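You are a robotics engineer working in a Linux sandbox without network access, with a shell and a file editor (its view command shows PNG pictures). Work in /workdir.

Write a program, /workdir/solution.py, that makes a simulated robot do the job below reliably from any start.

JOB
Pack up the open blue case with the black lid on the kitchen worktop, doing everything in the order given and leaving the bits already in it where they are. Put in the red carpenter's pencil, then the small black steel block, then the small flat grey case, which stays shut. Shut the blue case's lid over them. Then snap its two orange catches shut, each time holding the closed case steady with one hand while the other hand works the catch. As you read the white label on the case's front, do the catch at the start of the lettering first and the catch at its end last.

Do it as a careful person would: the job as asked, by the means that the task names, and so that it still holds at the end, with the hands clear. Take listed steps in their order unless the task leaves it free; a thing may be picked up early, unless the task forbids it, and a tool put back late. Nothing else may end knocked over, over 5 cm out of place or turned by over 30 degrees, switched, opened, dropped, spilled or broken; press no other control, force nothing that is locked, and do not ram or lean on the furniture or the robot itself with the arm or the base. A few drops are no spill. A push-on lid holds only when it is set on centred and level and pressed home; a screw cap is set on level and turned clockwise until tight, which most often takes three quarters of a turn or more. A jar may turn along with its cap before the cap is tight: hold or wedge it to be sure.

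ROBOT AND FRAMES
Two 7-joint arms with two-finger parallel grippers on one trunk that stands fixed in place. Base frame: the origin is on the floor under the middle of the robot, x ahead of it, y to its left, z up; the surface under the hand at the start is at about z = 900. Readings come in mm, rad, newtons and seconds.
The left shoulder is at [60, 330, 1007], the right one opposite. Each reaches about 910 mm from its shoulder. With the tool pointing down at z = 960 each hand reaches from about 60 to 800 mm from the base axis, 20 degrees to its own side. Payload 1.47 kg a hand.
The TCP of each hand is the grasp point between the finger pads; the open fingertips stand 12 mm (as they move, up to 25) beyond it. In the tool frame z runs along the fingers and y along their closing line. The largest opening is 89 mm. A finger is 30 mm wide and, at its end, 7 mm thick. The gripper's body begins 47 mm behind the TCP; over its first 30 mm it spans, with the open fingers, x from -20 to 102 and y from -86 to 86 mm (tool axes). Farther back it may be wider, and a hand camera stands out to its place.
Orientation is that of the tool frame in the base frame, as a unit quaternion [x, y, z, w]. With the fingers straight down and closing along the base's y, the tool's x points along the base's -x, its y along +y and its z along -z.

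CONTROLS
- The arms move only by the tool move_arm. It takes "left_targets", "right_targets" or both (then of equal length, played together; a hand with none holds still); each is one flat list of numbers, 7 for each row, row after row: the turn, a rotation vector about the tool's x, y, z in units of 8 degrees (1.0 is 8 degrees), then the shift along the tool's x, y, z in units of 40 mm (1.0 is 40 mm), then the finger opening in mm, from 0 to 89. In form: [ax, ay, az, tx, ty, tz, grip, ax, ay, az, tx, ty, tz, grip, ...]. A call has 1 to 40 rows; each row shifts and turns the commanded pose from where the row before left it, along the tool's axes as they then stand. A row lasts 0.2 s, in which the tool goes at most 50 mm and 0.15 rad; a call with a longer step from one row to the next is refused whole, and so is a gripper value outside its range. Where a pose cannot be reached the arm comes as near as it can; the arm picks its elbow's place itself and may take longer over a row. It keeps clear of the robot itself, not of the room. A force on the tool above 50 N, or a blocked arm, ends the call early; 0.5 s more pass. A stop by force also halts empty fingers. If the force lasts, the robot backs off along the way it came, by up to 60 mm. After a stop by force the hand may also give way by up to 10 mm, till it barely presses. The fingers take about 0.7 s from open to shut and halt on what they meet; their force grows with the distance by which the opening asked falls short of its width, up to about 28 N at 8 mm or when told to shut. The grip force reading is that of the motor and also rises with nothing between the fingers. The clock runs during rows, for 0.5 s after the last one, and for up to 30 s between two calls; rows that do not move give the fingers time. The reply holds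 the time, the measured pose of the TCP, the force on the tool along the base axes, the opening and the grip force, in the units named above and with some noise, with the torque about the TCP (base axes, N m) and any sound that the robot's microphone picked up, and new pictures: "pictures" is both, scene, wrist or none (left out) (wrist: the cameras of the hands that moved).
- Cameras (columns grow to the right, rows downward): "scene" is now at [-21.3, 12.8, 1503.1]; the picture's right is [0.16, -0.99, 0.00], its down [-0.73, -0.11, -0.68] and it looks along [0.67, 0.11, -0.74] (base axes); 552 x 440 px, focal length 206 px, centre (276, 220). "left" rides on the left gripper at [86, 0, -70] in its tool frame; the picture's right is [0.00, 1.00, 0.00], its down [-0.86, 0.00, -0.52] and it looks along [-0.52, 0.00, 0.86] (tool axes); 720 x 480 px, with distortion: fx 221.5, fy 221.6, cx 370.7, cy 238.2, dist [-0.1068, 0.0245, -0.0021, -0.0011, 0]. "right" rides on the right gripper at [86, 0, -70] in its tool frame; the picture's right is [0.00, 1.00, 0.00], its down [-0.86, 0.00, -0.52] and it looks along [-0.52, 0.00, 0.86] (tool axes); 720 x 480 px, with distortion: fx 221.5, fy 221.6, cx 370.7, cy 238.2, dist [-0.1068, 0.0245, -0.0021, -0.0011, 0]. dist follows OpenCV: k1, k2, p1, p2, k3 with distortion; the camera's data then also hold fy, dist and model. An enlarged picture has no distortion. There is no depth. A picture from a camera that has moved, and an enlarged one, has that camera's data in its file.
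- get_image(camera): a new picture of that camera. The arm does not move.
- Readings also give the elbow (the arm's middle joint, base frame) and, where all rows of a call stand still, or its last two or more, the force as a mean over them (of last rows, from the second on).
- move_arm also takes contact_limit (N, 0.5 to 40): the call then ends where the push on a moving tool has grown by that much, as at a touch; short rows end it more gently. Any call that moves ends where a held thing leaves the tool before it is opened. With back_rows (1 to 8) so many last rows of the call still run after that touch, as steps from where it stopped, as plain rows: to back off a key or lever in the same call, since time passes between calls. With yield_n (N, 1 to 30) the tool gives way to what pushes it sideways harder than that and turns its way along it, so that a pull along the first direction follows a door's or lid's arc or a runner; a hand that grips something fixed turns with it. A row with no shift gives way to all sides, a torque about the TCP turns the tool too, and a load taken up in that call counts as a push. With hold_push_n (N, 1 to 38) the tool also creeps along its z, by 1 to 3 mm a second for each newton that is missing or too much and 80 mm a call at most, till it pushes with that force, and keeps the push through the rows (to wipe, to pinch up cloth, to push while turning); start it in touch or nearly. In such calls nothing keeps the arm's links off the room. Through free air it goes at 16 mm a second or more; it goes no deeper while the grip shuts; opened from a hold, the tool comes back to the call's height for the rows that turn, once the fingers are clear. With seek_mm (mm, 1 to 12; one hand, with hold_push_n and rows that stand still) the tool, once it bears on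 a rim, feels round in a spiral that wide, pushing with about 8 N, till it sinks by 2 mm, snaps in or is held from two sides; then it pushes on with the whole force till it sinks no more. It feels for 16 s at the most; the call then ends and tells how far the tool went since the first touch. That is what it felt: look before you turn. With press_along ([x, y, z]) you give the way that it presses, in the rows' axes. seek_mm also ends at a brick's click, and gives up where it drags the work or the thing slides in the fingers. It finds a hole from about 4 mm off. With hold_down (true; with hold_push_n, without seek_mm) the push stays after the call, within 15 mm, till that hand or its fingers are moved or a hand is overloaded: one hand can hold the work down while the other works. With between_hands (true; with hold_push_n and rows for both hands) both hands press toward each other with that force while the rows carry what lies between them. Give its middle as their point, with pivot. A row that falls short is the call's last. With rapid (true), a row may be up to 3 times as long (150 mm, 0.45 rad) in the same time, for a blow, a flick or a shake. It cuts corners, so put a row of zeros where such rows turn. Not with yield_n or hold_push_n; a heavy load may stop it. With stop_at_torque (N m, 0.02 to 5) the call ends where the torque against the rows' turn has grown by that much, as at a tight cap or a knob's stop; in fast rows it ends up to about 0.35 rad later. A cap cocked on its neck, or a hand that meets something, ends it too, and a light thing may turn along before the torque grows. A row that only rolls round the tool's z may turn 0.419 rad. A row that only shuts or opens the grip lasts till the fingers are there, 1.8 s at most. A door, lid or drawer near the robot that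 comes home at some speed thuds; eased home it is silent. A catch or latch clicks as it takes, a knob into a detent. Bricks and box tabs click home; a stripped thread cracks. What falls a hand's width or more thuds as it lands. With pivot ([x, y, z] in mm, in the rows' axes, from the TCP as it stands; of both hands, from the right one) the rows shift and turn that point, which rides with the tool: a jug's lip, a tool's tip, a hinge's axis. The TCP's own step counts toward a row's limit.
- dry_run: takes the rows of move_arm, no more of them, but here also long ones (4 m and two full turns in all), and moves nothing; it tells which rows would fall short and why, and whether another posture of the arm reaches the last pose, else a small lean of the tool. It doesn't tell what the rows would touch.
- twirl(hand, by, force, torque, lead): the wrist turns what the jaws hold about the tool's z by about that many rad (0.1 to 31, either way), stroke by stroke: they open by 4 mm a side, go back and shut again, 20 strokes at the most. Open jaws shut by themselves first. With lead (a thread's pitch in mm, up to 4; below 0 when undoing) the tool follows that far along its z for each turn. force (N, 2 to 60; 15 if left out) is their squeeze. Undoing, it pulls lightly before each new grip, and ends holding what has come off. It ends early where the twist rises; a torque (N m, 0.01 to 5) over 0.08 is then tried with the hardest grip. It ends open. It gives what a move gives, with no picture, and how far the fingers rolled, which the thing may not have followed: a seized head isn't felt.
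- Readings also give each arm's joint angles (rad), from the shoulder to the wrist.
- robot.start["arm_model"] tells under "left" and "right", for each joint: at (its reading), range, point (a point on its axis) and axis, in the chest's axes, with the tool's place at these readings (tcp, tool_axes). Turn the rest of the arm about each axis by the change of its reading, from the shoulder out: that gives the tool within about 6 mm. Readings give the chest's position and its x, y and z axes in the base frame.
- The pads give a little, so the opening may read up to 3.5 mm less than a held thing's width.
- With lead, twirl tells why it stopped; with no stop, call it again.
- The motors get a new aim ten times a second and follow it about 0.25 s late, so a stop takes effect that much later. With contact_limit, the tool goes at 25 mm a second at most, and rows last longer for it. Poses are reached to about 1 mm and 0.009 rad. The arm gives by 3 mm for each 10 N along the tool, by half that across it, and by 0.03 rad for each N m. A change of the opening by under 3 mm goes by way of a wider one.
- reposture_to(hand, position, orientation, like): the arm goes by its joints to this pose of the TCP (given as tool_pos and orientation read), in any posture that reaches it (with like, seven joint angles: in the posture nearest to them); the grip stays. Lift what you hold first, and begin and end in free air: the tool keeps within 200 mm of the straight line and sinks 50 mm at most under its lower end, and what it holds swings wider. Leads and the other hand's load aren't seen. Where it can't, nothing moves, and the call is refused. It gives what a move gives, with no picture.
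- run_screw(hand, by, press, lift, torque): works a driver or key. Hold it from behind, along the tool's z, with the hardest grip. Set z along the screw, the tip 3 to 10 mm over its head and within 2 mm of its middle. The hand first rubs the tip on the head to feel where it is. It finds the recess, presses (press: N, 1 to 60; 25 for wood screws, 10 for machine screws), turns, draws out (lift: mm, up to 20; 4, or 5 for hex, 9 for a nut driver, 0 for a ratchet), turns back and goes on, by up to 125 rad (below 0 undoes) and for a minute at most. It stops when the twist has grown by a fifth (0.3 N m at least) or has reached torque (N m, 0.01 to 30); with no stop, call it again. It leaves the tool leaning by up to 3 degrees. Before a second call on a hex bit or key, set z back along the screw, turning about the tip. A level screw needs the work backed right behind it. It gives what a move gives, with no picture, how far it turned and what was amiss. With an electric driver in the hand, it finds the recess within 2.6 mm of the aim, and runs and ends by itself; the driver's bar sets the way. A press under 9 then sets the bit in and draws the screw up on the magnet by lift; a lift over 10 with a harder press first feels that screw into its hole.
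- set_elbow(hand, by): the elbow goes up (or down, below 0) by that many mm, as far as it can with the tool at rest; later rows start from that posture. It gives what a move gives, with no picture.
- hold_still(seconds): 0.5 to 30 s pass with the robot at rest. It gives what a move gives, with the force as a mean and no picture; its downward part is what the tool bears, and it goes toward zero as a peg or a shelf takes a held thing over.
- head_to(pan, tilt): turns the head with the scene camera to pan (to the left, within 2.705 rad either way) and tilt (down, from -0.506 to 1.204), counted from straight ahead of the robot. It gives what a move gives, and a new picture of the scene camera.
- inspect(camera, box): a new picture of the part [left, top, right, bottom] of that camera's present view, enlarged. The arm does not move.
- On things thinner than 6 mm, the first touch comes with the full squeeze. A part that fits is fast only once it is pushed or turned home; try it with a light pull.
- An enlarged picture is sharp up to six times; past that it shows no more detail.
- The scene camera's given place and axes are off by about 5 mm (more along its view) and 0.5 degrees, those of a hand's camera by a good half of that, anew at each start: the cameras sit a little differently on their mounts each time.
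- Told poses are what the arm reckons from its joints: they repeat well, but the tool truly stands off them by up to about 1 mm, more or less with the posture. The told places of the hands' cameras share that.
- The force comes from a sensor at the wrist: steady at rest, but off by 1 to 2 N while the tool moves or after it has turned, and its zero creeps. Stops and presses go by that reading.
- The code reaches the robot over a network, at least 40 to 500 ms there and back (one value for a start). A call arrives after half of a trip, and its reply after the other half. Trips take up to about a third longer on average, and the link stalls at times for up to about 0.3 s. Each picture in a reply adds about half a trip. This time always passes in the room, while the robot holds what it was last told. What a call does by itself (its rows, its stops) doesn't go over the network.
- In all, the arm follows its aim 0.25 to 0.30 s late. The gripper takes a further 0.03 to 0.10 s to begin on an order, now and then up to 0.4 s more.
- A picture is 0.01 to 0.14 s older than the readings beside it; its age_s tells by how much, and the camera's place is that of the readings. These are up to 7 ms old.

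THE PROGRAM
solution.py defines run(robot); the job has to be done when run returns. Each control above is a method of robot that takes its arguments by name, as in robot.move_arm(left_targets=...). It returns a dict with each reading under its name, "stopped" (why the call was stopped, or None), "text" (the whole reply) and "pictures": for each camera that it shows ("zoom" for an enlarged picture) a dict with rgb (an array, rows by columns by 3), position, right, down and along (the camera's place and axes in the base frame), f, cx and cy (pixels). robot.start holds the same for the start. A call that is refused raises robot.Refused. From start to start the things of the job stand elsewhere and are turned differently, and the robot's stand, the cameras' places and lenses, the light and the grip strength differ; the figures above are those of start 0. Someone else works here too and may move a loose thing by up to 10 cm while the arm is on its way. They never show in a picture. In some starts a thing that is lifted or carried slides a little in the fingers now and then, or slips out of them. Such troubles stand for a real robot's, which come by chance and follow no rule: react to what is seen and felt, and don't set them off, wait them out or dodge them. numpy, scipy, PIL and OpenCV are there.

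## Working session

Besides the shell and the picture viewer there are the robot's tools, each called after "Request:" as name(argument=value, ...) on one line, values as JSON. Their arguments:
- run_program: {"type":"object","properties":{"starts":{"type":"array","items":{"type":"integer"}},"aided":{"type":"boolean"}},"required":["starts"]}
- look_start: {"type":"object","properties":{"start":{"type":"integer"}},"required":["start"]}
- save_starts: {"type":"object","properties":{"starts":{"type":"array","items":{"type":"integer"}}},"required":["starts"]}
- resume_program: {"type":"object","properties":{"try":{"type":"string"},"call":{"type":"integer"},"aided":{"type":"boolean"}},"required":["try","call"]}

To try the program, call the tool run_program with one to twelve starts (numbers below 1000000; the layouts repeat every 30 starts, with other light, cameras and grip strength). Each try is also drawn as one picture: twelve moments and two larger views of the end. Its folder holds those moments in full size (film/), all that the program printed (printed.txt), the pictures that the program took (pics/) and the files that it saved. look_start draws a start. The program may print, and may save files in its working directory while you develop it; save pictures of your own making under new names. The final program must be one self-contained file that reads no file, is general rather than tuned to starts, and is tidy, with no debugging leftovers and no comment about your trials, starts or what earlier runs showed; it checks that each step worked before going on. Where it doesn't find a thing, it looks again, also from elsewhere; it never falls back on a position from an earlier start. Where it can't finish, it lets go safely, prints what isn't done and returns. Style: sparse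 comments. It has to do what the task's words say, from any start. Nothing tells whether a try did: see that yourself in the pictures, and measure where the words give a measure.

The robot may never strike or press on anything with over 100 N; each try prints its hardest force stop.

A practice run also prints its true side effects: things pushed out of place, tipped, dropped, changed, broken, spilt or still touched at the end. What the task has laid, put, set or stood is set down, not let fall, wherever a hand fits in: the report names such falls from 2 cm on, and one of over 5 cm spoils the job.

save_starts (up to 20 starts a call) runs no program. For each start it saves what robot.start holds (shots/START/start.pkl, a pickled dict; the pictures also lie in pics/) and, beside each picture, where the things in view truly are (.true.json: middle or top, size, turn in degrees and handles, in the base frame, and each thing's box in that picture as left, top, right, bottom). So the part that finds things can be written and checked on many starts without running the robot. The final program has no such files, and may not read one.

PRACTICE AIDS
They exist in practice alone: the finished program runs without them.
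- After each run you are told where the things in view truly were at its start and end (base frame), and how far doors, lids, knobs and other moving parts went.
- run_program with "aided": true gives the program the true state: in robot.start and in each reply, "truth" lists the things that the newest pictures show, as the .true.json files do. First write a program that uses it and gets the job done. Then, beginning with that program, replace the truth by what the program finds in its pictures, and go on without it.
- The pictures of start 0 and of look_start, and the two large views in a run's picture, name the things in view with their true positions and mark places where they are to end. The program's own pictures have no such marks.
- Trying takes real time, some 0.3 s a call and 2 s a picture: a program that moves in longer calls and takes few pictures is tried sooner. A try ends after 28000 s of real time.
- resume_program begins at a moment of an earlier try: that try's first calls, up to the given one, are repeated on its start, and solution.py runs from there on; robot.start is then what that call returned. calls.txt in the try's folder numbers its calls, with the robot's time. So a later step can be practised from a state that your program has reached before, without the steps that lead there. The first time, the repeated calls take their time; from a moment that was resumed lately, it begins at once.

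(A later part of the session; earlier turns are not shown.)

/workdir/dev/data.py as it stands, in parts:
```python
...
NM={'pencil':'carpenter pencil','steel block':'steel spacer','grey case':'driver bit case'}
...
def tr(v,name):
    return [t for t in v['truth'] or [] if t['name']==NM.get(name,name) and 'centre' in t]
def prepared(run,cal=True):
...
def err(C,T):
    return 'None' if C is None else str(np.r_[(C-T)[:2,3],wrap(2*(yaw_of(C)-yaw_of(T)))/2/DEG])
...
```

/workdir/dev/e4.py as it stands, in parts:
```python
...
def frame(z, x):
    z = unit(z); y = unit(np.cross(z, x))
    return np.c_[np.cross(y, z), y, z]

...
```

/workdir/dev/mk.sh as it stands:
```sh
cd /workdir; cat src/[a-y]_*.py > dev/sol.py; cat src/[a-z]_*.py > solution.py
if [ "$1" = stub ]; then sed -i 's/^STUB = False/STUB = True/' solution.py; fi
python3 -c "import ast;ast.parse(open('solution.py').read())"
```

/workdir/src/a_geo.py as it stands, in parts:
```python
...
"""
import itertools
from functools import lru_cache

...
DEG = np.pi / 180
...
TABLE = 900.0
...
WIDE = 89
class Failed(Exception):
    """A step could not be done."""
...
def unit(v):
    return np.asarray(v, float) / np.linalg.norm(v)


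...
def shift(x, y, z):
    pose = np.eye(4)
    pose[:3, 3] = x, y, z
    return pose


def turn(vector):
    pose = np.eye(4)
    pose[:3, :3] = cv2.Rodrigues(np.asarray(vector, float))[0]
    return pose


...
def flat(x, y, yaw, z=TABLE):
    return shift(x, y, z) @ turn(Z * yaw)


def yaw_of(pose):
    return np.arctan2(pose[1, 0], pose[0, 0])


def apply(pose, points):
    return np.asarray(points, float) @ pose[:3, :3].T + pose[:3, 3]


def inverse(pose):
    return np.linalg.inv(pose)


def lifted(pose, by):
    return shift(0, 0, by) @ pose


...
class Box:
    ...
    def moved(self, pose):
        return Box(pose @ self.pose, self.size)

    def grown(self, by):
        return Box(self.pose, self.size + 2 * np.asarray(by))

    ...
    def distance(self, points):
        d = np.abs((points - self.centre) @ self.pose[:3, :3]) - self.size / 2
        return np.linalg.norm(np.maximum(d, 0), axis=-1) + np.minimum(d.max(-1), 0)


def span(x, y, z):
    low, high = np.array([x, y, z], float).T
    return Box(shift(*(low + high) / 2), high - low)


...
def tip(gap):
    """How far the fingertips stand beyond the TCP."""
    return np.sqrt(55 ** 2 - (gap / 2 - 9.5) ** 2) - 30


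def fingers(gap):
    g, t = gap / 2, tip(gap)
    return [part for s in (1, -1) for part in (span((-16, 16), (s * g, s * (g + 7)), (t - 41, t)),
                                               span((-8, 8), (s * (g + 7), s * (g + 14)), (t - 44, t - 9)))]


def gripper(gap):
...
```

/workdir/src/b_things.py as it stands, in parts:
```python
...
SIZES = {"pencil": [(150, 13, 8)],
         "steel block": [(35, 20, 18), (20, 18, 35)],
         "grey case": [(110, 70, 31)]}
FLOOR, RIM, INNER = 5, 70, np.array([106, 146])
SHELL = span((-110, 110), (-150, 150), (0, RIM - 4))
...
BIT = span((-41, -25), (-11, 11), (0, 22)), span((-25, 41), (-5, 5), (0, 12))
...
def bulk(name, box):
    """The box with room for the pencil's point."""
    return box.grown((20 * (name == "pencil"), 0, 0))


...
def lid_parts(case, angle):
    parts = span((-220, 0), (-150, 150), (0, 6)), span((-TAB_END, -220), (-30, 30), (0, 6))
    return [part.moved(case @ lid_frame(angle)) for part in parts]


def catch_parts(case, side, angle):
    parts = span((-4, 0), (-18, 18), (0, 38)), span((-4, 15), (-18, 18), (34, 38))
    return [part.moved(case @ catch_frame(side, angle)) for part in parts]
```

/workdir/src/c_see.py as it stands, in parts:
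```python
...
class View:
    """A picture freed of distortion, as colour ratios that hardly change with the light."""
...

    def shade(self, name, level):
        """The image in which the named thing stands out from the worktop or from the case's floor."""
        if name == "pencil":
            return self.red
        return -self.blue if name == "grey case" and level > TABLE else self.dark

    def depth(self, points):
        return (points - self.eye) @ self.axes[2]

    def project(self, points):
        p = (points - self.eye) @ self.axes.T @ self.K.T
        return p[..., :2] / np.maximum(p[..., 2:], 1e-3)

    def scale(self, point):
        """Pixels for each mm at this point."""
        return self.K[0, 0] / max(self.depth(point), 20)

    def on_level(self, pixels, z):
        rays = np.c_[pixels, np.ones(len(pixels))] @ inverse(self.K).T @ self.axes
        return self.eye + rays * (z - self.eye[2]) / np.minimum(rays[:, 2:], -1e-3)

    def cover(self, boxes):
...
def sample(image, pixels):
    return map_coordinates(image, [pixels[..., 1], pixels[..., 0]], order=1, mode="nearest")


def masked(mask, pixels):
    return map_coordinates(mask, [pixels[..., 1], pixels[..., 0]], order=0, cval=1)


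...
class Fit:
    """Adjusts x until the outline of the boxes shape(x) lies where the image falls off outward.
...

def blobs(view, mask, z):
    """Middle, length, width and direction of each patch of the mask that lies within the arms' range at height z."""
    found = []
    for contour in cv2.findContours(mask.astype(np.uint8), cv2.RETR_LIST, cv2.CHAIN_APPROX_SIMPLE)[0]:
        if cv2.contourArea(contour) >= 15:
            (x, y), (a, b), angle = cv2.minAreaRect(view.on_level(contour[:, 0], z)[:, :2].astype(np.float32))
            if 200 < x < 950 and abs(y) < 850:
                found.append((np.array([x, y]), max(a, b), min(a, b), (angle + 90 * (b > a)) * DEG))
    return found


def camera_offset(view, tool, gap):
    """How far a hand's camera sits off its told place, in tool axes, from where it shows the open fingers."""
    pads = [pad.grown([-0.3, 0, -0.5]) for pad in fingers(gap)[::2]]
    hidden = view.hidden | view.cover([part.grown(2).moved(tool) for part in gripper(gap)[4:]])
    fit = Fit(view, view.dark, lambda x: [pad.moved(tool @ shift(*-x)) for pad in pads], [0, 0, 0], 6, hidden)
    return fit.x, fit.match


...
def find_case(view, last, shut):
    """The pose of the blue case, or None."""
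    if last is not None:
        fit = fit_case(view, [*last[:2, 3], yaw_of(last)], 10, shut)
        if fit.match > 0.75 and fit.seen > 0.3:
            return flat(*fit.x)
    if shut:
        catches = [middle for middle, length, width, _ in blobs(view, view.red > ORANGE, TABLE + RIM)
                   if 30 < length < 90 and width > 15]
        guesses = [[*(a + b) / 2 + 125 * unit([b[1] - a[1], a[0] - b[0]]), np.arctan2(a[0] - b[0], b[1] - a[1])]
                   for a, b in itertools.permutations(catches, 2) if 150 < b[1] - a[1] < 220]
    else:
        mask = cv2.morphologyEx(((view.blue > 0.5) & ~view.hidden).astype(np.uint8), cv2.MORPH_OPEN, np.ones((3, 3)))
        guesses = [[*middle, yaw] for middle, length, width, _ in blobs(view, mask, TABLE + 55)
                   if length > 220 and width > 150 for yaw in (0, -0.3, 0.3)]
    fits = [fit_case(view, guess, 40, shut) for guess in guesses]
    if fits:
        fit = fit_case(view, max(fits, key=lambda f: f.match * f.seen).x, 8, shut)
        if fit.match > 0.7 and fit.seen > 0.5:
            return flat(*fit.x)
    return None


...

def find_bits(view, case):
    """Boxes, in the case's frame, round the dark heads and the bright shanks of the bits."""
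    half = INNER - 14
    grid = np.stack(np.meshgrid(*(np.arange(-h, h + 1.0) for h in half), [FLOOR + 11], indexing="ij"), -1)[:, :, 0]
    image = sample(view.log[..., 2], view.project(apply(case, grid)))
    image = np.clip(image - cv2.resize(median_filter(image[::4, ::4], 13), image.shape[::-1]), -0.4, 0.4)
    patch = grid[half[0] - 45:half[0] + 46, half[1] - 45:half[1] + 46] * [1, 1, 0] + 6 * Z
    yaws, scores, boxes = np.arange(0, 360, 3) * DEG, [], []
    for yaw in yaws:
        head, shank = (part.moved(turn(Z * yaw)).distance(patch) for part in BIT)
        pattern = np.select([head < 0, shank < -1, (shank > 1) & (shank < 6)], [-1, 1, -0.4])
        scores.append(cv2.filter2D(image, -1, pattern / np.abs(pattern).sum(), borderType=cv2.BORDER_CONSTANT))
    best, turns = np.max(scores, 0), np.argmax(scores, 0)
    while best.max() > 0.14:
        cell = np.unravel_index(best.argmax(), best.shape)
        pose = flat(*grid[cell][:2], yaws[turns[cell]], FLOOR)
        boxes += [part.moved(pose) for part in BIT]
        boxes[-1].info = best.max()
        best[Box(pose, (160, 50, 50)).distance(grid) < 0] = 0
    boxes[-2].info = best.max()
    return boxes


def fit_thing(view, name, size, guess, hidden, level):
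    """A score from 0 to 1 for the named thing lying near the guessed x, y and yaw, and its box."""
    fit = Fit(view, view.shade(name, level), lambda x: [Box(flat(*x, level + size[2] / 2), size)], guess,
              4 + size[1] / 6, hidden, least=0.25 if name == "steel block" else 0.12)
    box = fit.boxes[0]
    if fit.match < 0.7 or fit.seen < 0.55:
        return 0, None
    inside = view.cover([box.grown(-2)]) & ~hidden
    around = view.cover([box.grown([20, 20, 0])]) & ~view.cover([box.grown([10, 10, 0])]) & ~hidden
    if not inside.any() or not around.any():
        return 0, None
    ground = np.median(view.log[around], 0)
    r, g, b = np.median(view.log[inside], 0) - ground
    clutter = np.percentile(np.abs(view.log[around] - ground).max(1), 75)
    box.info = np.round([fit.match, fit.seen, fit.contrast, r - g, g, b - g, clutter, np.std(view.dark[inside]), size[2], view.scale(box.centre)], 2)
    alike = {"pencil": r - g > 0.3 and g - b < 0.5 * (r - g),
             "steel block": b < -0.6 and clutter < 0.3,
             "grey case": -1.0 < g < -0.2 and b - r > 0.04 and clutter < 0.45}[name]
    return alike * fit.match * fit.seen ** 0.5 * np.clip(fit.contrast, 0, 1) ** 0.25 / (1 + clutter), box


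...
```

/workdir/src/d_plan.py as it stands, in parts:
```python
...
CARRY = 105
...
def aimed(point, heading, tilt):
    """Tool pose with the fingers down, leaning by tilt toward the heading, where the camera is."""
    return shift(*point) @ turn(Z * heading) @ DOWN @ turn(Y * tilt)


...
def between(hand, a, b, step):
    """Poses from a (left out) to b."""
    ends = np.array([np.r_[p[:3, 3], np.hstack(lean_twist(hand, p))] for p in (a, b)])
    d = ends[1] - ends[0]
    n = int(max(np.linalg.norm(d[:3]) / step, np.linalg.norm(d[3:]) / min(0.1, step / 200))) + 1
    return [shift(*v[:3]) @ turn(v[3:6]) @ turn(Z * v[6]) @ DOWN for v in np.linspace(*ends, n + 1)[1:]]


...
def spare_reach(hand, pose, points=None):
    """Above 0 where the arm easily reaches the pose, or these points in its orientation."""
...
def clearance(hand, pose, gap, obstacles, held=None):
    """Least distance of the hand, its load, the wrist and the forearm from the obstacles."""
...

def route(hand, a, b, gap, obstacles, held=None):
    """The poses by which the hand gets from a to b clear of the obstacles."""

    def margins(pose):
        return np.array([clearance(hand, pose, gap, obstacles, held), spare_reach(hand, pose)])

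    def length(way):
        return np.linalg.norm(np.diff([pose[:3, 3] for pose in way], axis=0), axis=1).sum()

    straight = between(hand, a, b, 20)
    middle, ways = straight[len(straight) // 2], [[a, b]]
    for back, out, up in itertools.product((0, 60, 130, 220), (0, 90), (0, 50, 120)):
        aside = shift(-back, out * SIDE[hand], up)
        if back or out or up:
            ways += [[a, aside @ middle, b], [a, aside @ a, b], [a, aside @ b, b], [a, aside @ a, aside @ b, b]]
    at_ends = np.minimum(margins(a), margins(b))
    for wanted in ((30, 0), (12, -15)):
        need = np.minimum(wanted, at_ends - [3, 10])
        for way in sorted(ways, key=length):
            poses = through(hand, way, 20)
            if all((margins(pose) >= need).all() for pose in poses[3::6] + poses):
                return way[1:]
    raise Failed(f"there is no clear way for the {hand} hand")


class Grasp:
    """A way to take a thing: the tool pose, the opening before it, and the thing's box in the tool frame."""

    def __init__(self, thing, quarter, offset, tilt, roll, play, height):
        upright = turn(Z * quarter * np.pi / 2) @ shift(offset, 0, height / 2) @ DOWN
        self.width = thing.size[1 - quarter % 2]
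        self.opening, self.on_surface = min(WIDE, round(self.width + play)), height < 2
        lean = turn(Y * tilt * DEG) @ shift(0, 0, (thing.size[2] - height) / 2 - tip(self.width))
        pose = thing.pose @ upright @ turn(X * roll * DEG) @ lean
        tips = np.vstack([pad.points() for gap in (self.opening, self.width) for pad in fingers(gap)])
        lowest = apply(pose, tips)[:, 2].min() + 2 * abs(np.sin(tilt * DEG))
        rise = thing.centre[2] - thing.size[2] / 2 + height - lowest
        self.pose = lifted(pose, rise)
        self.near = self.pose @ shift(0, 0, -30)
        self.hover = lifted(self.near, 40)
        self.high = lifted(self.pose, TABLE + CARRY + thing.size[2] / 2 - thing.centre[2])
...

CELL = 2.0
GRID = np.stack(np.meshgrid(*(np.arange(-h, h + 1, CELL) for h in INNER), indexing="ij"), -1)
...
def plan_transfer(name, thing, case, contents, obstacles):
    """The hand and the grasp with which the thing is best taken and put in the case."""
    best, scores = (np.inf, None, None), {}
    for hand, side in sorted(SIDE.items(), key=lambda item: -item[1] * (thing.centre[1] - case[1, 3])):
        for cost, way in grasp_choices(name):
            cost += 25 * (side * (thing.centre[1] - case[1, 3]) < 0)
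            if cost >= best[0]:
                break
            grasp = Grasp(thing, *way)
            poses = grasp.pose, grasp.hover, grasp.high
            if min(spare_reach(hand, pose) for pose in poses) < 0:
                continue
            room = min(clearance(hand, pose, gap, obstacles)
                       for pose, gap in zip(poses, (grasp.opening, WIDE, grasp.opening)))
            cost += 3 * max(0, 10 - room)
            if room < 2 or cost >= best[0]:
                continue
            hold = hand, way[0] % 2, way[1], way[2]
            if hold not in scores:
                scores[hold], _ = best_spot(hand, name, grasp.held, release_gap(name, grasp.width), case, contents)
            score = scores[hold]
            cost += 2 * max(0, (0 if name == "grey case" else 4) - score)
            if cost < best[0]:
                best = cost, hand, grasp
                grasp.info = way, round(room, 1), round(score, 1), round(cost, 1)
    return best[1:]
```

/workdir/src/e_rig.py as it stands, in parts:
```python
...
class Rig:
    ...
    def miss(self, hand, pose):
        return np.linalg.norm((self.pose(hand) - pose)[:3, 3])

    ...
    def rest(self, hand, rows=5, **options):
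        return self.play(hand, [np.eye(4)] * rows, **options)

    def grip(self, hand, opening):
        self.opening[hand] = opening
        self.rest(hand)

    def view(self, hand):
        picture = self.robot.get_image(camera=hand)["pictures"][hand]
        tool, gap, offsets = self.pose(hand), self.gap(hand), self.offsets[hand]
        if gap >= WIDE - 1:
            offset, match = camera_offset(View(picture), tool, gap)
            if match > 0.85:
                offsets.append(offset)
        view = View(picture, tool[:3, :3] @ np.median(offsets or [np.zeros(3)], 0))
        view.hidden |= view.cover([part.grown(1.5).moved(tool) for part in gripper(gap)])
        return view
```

```bash
cd /workdir && python3 - <<'E'
p='src/c_see.py'; s=open(p).read()
i=s.index("def find_bits("); j=s.index("def fit_thing(")
s=s[:i]+'''def floor_plan(view, image, case, height):
    """A grid of 1 mm over the inside of the case at this height, and the image's values there."""
    axes = [np.arange(-half, half + 1.0) for half in INNER - 8]
    grid = np.stack(np.meshgrid(*axes, [height], indexing="ij"), -1)[:, :, 0]
    return grid, sample(image, view.project(apply(case, grid)))


def find_bits(view, case):
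    """Boxes, in the case's frame, round the dark heads and the bright shanks of the bits."""
    grid, image = floor_plan(view, view.log[..., 2], case, FLOOR + 11)
    image = np.clip(image - cv2.resize(median_filter(image[::4, ::4], 13), image.shape[::-1]), -0.4, 0.4)
    patch = grid[:91, :91] - grid[45, 45] + 6 * Z
    yaws, scores, boxes = np.arange(0, 360, 3) * DEG, [], []
    for yaw in yaws:
        head, shank = (part.moved(turn(Z * yaw)).distance(patch) for part in BIT)
        pattern = np.select([head < 0, shank < -1, (shank > 1) & (shank < 6)], [-1, 1, -0.4])
        scores.append(cv2.filter2D(image, -1, pattern / np.abs(pattern).sum(), borderType=cv2.BORDER_CONSTANT))
    best, turns = np.max(scores, 0), np.argmax(scores, 0)
    while best.max() > 0.13:
        cell = np.unravel_index(best.argmax(), best.shape)
        pose = flat(*grid[cell][:2], yaws[turns[cell]], FLOOR)
        head, shank = (part.moved(pose) for part in BIT)
        boxes += [head, shank]
        best[(Box(pose, (160, 50, 50)).distance(grid) < 0) | (head.distance(grid) < 34)] = 0
    return boxes


def find_inside(view, case, name, contents):
    """The box of the named thing in the case's frame, if it lies in there, or None."""
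    size = SIZES[name][0]
    shade = {"pencil": view.red, "steel block": -view.log[..., 2], "grey case": -view.blue}[name]
    grid, image = floor_plan(view, shade, case, FLOOR + size[2])
    mask = image - np.percentile(image, 40) > {"pencil": 0.55, "steel block": 0.35, "grey case": 0.25}[name]
    for box in contents * (name == "steel block"):
        mask &= box.grown([3, 3, 50]).distance(grid) > 0
    mask = cv2.morphologyEx(mask.astype(np.uint8), cv2.MORPH_OPEN, np.ones((size[1] // 2,) * 2), borderValue=0)
    patch = max(cv2.findContours(mask, cv2.RETR_EXTERNAL, cv2.CHAIN_APPROX_SIMPLE)[0], key=cv2.contourArea, default=None)
    find_inside.info = 0 if patch is None else cv2.contourArea(patch) / size[0] / size[1]
    if patch is None or cv2.contourArea(patch) < 0.35 * size[0] * size[1]:
        return None
    middle, _, _, yaw = rectangle(grid[patch[:, 0, 1], patch[:, 0, 0]])
    column = Box(flat(*middle, yaw, 0), (size[0] - 8, size[1] - 8, 200))
    level = max([FLOOR] + [box.points()[:, 2].max() for box in contents if column.distance(box.points(4)).min() < 0])
    return Box(lifted(column.pose, level + size[2] / 2), size)


'''+s[j:]
i=s.index("def fit_thing(")
s=s[:i]+'''def fit_thing(view, name, size, guess, hidden):
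    """A score from 0 to 1 for the named thing lying near the guessed x, y and yaw, and its box."""
    fit = Fit(view, view.red if name == "pencil" else view.dark, lambda x: [Box(flat(*x, TABLE + size[2] / 2), size)],
              guess, 4 + size[1] / 6, hidden, least=0.25 if name == "steel block" else 0.1)
    box = fit.boxes[0]
    if fit.match < 0.65 or fit.seen < 0.55:
        return 0, None
    inside = view.cover([box.grown(-2)]) & ~hidden
    around = view.cover([box.grown([20, 20, 0])]) & ~view.cover([box.grown([10, 10, 0])]) & ~hidden
    if not inside.any() or not around.any():
        return 0, None
    ground = np.median(view.log[around], 0)
    r, g, b = np.median(view.log[inside], 0) - ground
    clutter = np.percentile(np.abs(view.log[around] - ground).max(1), 75)
    box.info = np.round([fit.match, fit.seen, fit.contrast, r - g, g, b - g, clutter, size[2], view.scale(box.centre)], 2)
    alike = {"pencil": r - g > 0.3 and g - b < 0.5 * (r - g),
             "steel block": b < -0.6 and clutter < 0.3,
             "grey case": -1.0 < g < -0.2 and b - r > 0.04 and clutter < 0.45}[name]
    return alike * fit.match * fit.seen ** 0.5 * np.clip(fit.contrast, 0, 1) ** 0.25 / (1 + clutter), box


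def find_thing(view, name, hidden, last):
    """The box of the named thing where it lies on the worktop, or None."""
    image = cv2.GaussianBlur(view.red if name == "pencil" else view.dark, (0, 0), 0.8)
    cuts = (0.4, 0.6) if name == "pencil" else np.arange(*np.percentile(image, [10, 99.99]), 0.1)
    guesses, tried = [(size, [*last.centre[:2], yaw_of(last.pose)]) for size in SIZES[name] if last], []
    for cut, size in itertools.product(cuts, SIZES[name]):
        for middle, length, width, yaw in blobs(view, (image > cut) & ~hidden, TABLE + 0.7 * size[2]):
            slack = 10 + size[2] * np.linalg.norm(middle - view.eye[:2]) / (view.eye[2] - TABLE)
            key = np.r_[middle, length, size[2], 20 * np.cos(2 * yaw), 20 * np.sin(2 * yaw)]
            if not (0.55 * size[0] < length < 1.2 * size[0] + slack and 0.55 * size[1] < width < 1.1 * size[1] + slack) \\
                    or any(np.abs(key - other).max() < 6 for other in tried):
                continue
            tried.append(key)
            short = (size[0] - length) / 2
            starts = [(0, 0)] if name == "pencil" else [(0, 0), (0, 0.7), (0, -0.7), (0, np.pi / 2)]
            for along, spin in starts + [(short, 0), (-short, 0)] * int(abs(short) > 5):
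                guesses.append((size, [*middle + along * np.array([np.cos(yaw), np.sin(yaw)]), yaw + spin]))
    fits = [fit_thing(view, name, size, guess, hidden) for size, guess in guesses]
    _, box = max([(0.3, None)] + fits, key=lambda fit: fit[0])
    return with_own_catch(view, box) if box and name == "grey case" else box


def with_own_catch(view, box):
    """The grey case's box, widened on the side where its catch stands out."""
    strips = [span((-5, 5), (side * 37, side * 40), (12, 13)).moved(box.pose) for side in (1, -1)]
    left, right = (np.median(sample(view.blue + view.dark / 2, view.project(strip.points(1)))) for strip in strips)
    wide = Box(box.pose @ shift(0, 3 * np.sign(left - right), 0), box.size + [0, 6, 0])
    wide.info = np.r_[box.info, left - right]
    return wide


def in_plain_view(view, box, hidden):
    points = box.points(10)
    return np.linalg.norm(box.centre - view.eye) < 300 and masked(hidden, view.project(points)).mean() < 0.2


def is_bare(view, points):
    """Whether the worktop runs on unbroken along these points."""
    pixels = view.project(points)
    shade = gaussian_filter1d(sample(view.dark, pixels), 1.0)
    return not masked(view.hidden, pixels).any() and np.abs(shade[4:] - shade[:-4]).max() < 0.13
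'''
i=s.index("    def shade(self"); j=s.index("    def depth(self")
s=s[:i]+s[j:]
i=s.index("def blobs("); j=s.index("def camera_offset(")
s=s[:i]+'''def rectangle(points):
    """Middle, length, width and direction of the least rectangle round the points."""
    middle, (a, b), angle = cv2.minAreaRect(points[:, :2].astype(np.float32))
    return np.array(middle), max(a, b), min(a, b), (angle + 90 * (b > a)) * DEG


def blobs(view, mask, z):
    """The rectangles, at height z, of those patches of the mask that lie within the arms' range."""
    contours = cv2.findContours(mask.astype(np.uint8), cv2.RETR_LIST, cv2.CHAIN_APPROX_SIMPLE)[0]
    found = [rectangle(view.on_level(contour[:, 0], z)) for contour in contours if cv2.contourArea(contour) >= 15]
    return [blob for blob in found if 200 < blob[0][0] < 950 and abs(blob[0][1]) < 850]


'''+s[j:]
s=s.replace("fit.match > 0.75 and fit.seen > 0.3","fit.match > 0.65 and fit.seen > 0.3").replace("fit.match > 0.7 and fit.seen > 0.5","fit.match > 0.65 and fit.seen > 0.5")
open(p,'w').write(s)

p='src/a_geo.py'; s=open(p).read()
s=s.replace("import itertools\n","import heapq\nimport itertools\n")
s=s.replace('''def lifted(pose, by):''','''def apart(a, b):
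    return np.linalg.norm(a[:3, 3] - b[:3, 3])


def lifted(pose, by):''')
open(p,'w').write(s)

p='src/d_plan.py'; s=open(p).read()
i=s.index("def route("); j=s.index("CELL = 2.0")
s=s[:i]+'''def route(hand, a, b, gap, obstacles, held=None):
    """The poses by which the hand gets from a to b clear of the obstacles, searched on a lattice of shifts and turns."""

    def margins(pose):
        return np.array([clearance(hand, pose, gap, obstacles, held), spare_reach(hand, pose)])

    def needed(pose):
        return np.min([[25, 0]] + [at_end + 0.1 * apart(pose, end) for end, at_end in ends], 0)

    def clear(p, q):
        poses = between(hand, p, q, 20)
        return all((margins(pose) >= needed(pose)).all() for pose in poses[2::5] + poses)

    def pose_at(cell):
        pose = straight[round(cell[3] / 3 * (len(straight) - 1))].copy()
        pose[:3, 3] = a[:3, 3] + 50 * np.array(cell[:3])
        return pose

    ends = [(end, margins(end) - [3, 10]) for end in (a, b)]
    straight = [a] + between(hand, a, b, 20)
    queue, known = [(0, [(0, 0, 0, 0)])], set()
    while queue and len(known) < 500:
        cells = heapq.heappop(queue)[1]
        way = [pose_at(cell) for cell in cells]
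        if cells[-1] in known or len(way) > 1 and not clear(*way[-2:]):
            continue
        known.add(cells[-1])
        if clear(way[-1], b):
            way.append(b)
            for i in range(len(way) - 2, 0, -1):
                if clear(way[i - 1], way[i + 1]):
                    del way[i]
            return way[1:]
        for cell in cells[-1] + np.vstack([np.eye(4, dtype=int), -np.eye(4, dtype=int)]):
            if 0 <= cell[3] <= 3:
                heapq.heappush(queue, (40 * len(cells) + apart(pose_at(cell), b), cells + [tuple(cell)]))
    raise Failed(f"there is no clear way for the {hand} hand")


class Grasp:
    """A way to take a thing: the tool pose, the opening before it, and the thing's box in the tool frame."""

    def __init__(self, thing, quarter, offset, tilt, play, height):
        self.width = thing.size[1 - quarter % 2]
        self.opening, self.on_surface = min(WIDE, round(self.width + play)), height < 2
        pose = thing.pose @ turn(Z * quarter * np.pi / 2) @ aimed([offset, 0, height / 2], 0, tilt * DEG)
        pose = pose @ shift(0, 0, (thing.size[2] - height) / 2 - tip(self.width))
        tips = np.vstack([pad.points() for gap in (self.opening, self.width) for pad in fingers(gap)])
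        lowest = apply(pose, tips)[:, 2].min() + 2 * abs(np.sin(tilt * DEG))
        base = thing.centre[2] - thing.size[2] / 2
        self.pose = lifted(pose, base + height - lowest)
        self.near = self.pose @ shift(0, 0, -30)
        self.hover = lifted(self.near, 40)
        self.high = lifted(self.pose, TABLE + CARRY - base)
        self.held = thing.moved(inverse(self.pose))


def grasp_choices(name):
    """(cost, arguments of Grasp), the plainest first."""
    ways = {"pencil": ((0, 2), (0, 14, -14, 28, -28, 42, -42), (0, 8, 16, 24, 32, -8), (20, 12), (1,)),
            "steel block": ((0, 1, 2, 3), (0,), (0, 8, 16, 24, 32, 40, -8), (22, 12), (2,)),
            "grey case": ((0, 2), (0, 8, -8), (0, 8, 16, 24, 32), (19,), (12,))}[name]
    return sorted((3 * (way[0] % 2) + abs(way[1]) / 5 + abs(way[2]) / 4 + 5 * (way[3] < 15), way)
                  for way in itertools.product(*ways))


'''+s[j:]
s=s.replace("if room < 2 or cost","if room < 5 or cost")
s+='''

def plan_drag(name, thing, obstacles, view):
    """A hand, its pose on top of the thing, and the shift that slides the thing into the open."""
    top, outline_points = thing.centre + Z * thing.size[2] / 2, bulk(name, thing).points(8)

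    def room(points):
        return min(box.distance(points).min() for box in obstacles)

    def worth(move):
        return min(room(top + move + np.outer((0, 80, 160), Z)), 100) - np.linalg.norm(move) / 10

    moves = [length * turn(Z * way)[:3, 0] for length in (30, 50, 70, 100) for way in np.arange(12) * 30 * DEG]
    for move in sorted((move for move in moves if worth(move) > worth(0 * X) + 10), key=worth, reverse=True):
        ahead = [top[0], top[1], TABLE] + np.outer(np.arange(np.linalg.norm(move) + 15 + thing.size[1] / 2), unit(move))
        ahead = ahead[~masked(view.cover([bulk(name, thing).grown(8)]), view.project(ahead))]
        swept = np.vstack([outline_points + share * move for share in np.linspace(0, 1, 12)])
        if room(swept) < min(8, room(outline_points) - 1) or len(ahead) > 4 and not is_bare(view, ahead):
            continue
        ways = []
        for hand, heading, tilt in itertools.product(SIDE, np.arange(24) * 15 * DEG, (0, 12, 24)):
            pose = aimed(top, heading, tilt * DEG) @ shift(13 * (tilt > 0), 0, -tip(0))
            poses = pose, lifted(pose, 80), shift(*move) @ pose
            if min(spare_reach(hand, p) for p in poses) > 0:
                free = min(clearance(hand, p, 0, obstacles) for p in poses)
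                ways += [(min(free, 14) - tilt / 4 + 3 * np.sign(SIDE[hand] * top[1]), hand, pose)] * int(free > 3)
        if ways:
            return *max(ways, key=lambda way: way[0])[1:], move
    raise Failed(f"no hand can get at the {name}")
'''
open(p,'w').write(s)

p='src/e_rig.py'; s=open(p).read()
s=s.replace("        return np.linalg.norm((self.pose(hand) - pose)[:3, 3])","        return apart(self.pose(hand), pose)")
i=s.index("    def grip(self")
s=s[:i]+'''    def grip(self, hand, opening):
        if opening != self.opening[hand]:
            self.opening[hand] = opening
            self.rest(hand, 2)

    def view(self, hand, calibrate=True):
        picture = self.robot.get_image(camera=hand)["pictures"][hand]
        tool, gap, offsets = self.pose(hand), self.gap(hand), self.offsets[hand]
        if calibrate and gap >= WIDE - 1:
            offset, match = camera_offset(View(picture), tool, gap)
            if match > 0.72:
                offsets.append(offset)
        view = View(picture, tool[:3, :3] @ np.median(offsets or [np.zeros(3)], 0))
        view.hidden |= view.cover([part.grown(1.5 if side == hand else 5).moved(self.pose(side))
                                   for side in SIDE for part in gripper(self.gap(side))])
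        return view
'''
open(p,'w').write(s)
E
cd dev; sh mk.sh; cat > v5.py <<'E'
from data import *
import sys,time
for r in sys.argv[1:]:
  bits=[]
  for v,w in prepared(r):
    C=v['C']
    if v['w'].endswith('look_inside') and not v['held'] and v['lid']:
        c=find_case(w,C,False)
        if not bits: bits=find_bits(w,c); cont=list(bits); print(r[-12:],len(bits)//2,'bits')
        o=''
        for n in NM:
            b=find_inside(w,c,n,cont); t=tr(v,n); ins=bool(t) and SHELL.moved(C).distance(np.array(t[0]['centre']))<0
            if b or ins or find_inside.info>.1: o+=f' {n[:3]} {ins} {find_inside.info:.2f} '+(err(c@b.pose,flat(*t[0]['centre'][:2],t[0]['yaw']*DEG))+f' z{b.centre[2]:.0f}' if b and t else '-')
        if o: print('   ',v['id'][-9:],o)
    if v['w'].endswith('take') or v['w'].endswith('approach'):
        n=[n for n in NM if n not in v['packed']][0]; t=tr(v,n)
        if not t: continue
        T=flat(*t[0]['centre'][:2],t[0]['yaw']*DEG)@shift(-10*(n=='pencil'),-3*(n=='grey case'),0)
        hid=w.hidden|w.cover([b.grown(3) for b in [SHELL.moved(C)]+lid_parts(C,95*DEG)+catch_parts(C,'left',.78)+catch_parts(C,'right',.78)])
        t0=time.time();b=find_thing(w,n,hid,None)
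        print('   ',v['id'][-9:],n,b and (err(b.pose,T),np.array2string(b.info,precision=2)),f'{time.time()-t0:.1f}s')
E
python3 v5.py ../runs/009* ../runs/010* | sed 's/  */ /g'
```

```text
s/009_start0 6 bits
 /010_left ste False 1.70 [ -7.7 265.2 -79.9] z36
 /013_left pencil ('[-1. -2.1 0.4]', '[ 0.99 1. 0.57 0.75 -0.76 0.01 0.13 8. 1.19]') 0.0s
 /037_left pen True 1.08 [ 0.4 -8.2 0.2] z9 ste False 3.89 [ 33.9 359.3 -79.8] z14
 041_right steel block ('[ 0.5 -0.9 -1.3]', '[ 1. 1. 0.65 -0.02 -0.89 0.05 0.12 18. 1.29]') 2.8s
 064_right pen True 1.10 [ 1.3 -8.8 0.1] z9 ste True 2.14 [-3.5 -0.8 0.1] z14
 066_right grey case ('[ 1.8 -2.4 0.4]', '[ 0.87 1. 0.53 -0.06 -0.65 0.1 0.3 31. 1.29 -0.16]') 0.4s
/010_start15 6 bits
 /010_left ste False 1.23 [-151.7 348.6 -38. ] z14
 /013_left pencil ('[ 0.6 -0.5 0. ]', '[ 1. 1. 0.67 0.9 -0.93 -0.09 0.12 8. 1.18]') 0.0s
/010_start16 6 bits
 /010_left ste False 4.46 [ 86.3 116.1 -62. ] z14
 /013_left pencil ('[-0.3 -0.4 -0.3]', '[ 0.96 1. 0.54 0.8 -0.84 -0.01 0.28 8. 1.17]') 0.0s
s/010_start2 6 bits
 /010_left ste False 2.82 [176.1 78.5 -34.6] z36
 /013_left pencil ('[-0.3 -2. -1. ]', '[ 0.96 1. 0.67 0.89 -0.96 -0.08 0.15 8. 1.15]') 0.0s
 /037_left pen True 1.12 [ 1.3 -7.5 -0.2] z9 ste False 2.65 [219.3 171.2 -29. ] z14
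 041_right steel block ('[ 0.3 -0.6 -0.8]', '[ 1. 1. 0.74 -0.04 -0.93 0.08 0.19 18. 1.22]') 1.1s
 063_right pen True 1.06 [ 1. -9. -0.1] z9 ste True 2.13 [ 0.4 -2. -0.1] z14
 066_right grey case ('[7.6 2.3 0.6]', '[ 0.78 0.84 0.24 -0.06 -0.49 0.1 0.31 31. 1.23 -0.13]') 0.3s
 087_right pen True 0.62 [ 1.9 21.6 -0.1] z9 ste True 2.08 [-0.2 -1.9 -0.1] z14 gre True 1.25 [-1. 2.8 -0.1] z32
/010_start23 6 bits
 /010_left ste False 3.06 [-106. 330.2 48.1] z14
 /013_left pencil ('[ 0.6 -2.9 -0.6]', '[ 0.96 1. 0.69 0.94 -0.89 -0.06 0.17 8. 1.18]') 0.0s
 /036_left pen True 1.13 [ 1. -10. -0.7] z9 ste False 2.21 [-132.3 159. -41.8] z14
 040_right steel block ('[ 0.4 -1.2 -1.5]', '[ 0.93 1. 0.52 0. -1.01 0.07 0.18 18. 1.17]') 1.5s
/010_start28 6 bits
 /011_left ste False 2.30 [ 66. 490.8 -14.4] z14
 /014_left pencil ('[-3. -0.1 0.2]', '[ 0.96 1. 0.67 0.9 -0.86 -0.1 0.1 8. 1.17]') 0.0s
 /037_left pen True 1.30 [12.7 -0.5 -0.4] z21 ste False 1.63 [135.6 491.7 -14.4] z14
 041_right steel block ('[-0.6 0.2 -0.3]', '[ 0.92 1. 0.53 -0.03 -0.92 0.04 0.16 18. 1.25]') 1.3s
s/010_start9 6 bits
 /010_left ste False 2.67 [139.2 442.8 68. ] z14
 /013_left pencil ('[ 1.6 0.8 -0.1]', '[ 0.96 1. 0.69 0.89 -0.89 -0.09 0.07 8. 1.1 ]') 0.0s
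 /037_left pen True 1.15 [-1.4 10.6 0. ] z9 ste False 2.20 [138.2 446.9 68. ] z14
 041_right steel block ('[-0.6 -0.3 0.5]', '[ 1. 1. 0.79 -0.04 -1.01 0.07 0.11 18. 1.24]') 1.8s
 063_right pen True 1.06 [-2.3 10.9 0.1] z9 ste True 3.79 [ 61.5 180.1 -89.9] z14 gre False 0.18 -
 066_right grey case ('[ 1.6 -0.6 -0.2]', '[ 0.84 1. 0.35 -0.07 -0.63 0.11 0.19 31. 1.22 -0.11]') 0.6s
 087_right pen True 0.48 [-6.5 50.9 0.1] z9 ste True 3.49 [-1.3 6.6 0.1] z14 gre True 1.18 [ 0.1 -4.6 0.1] z32
```

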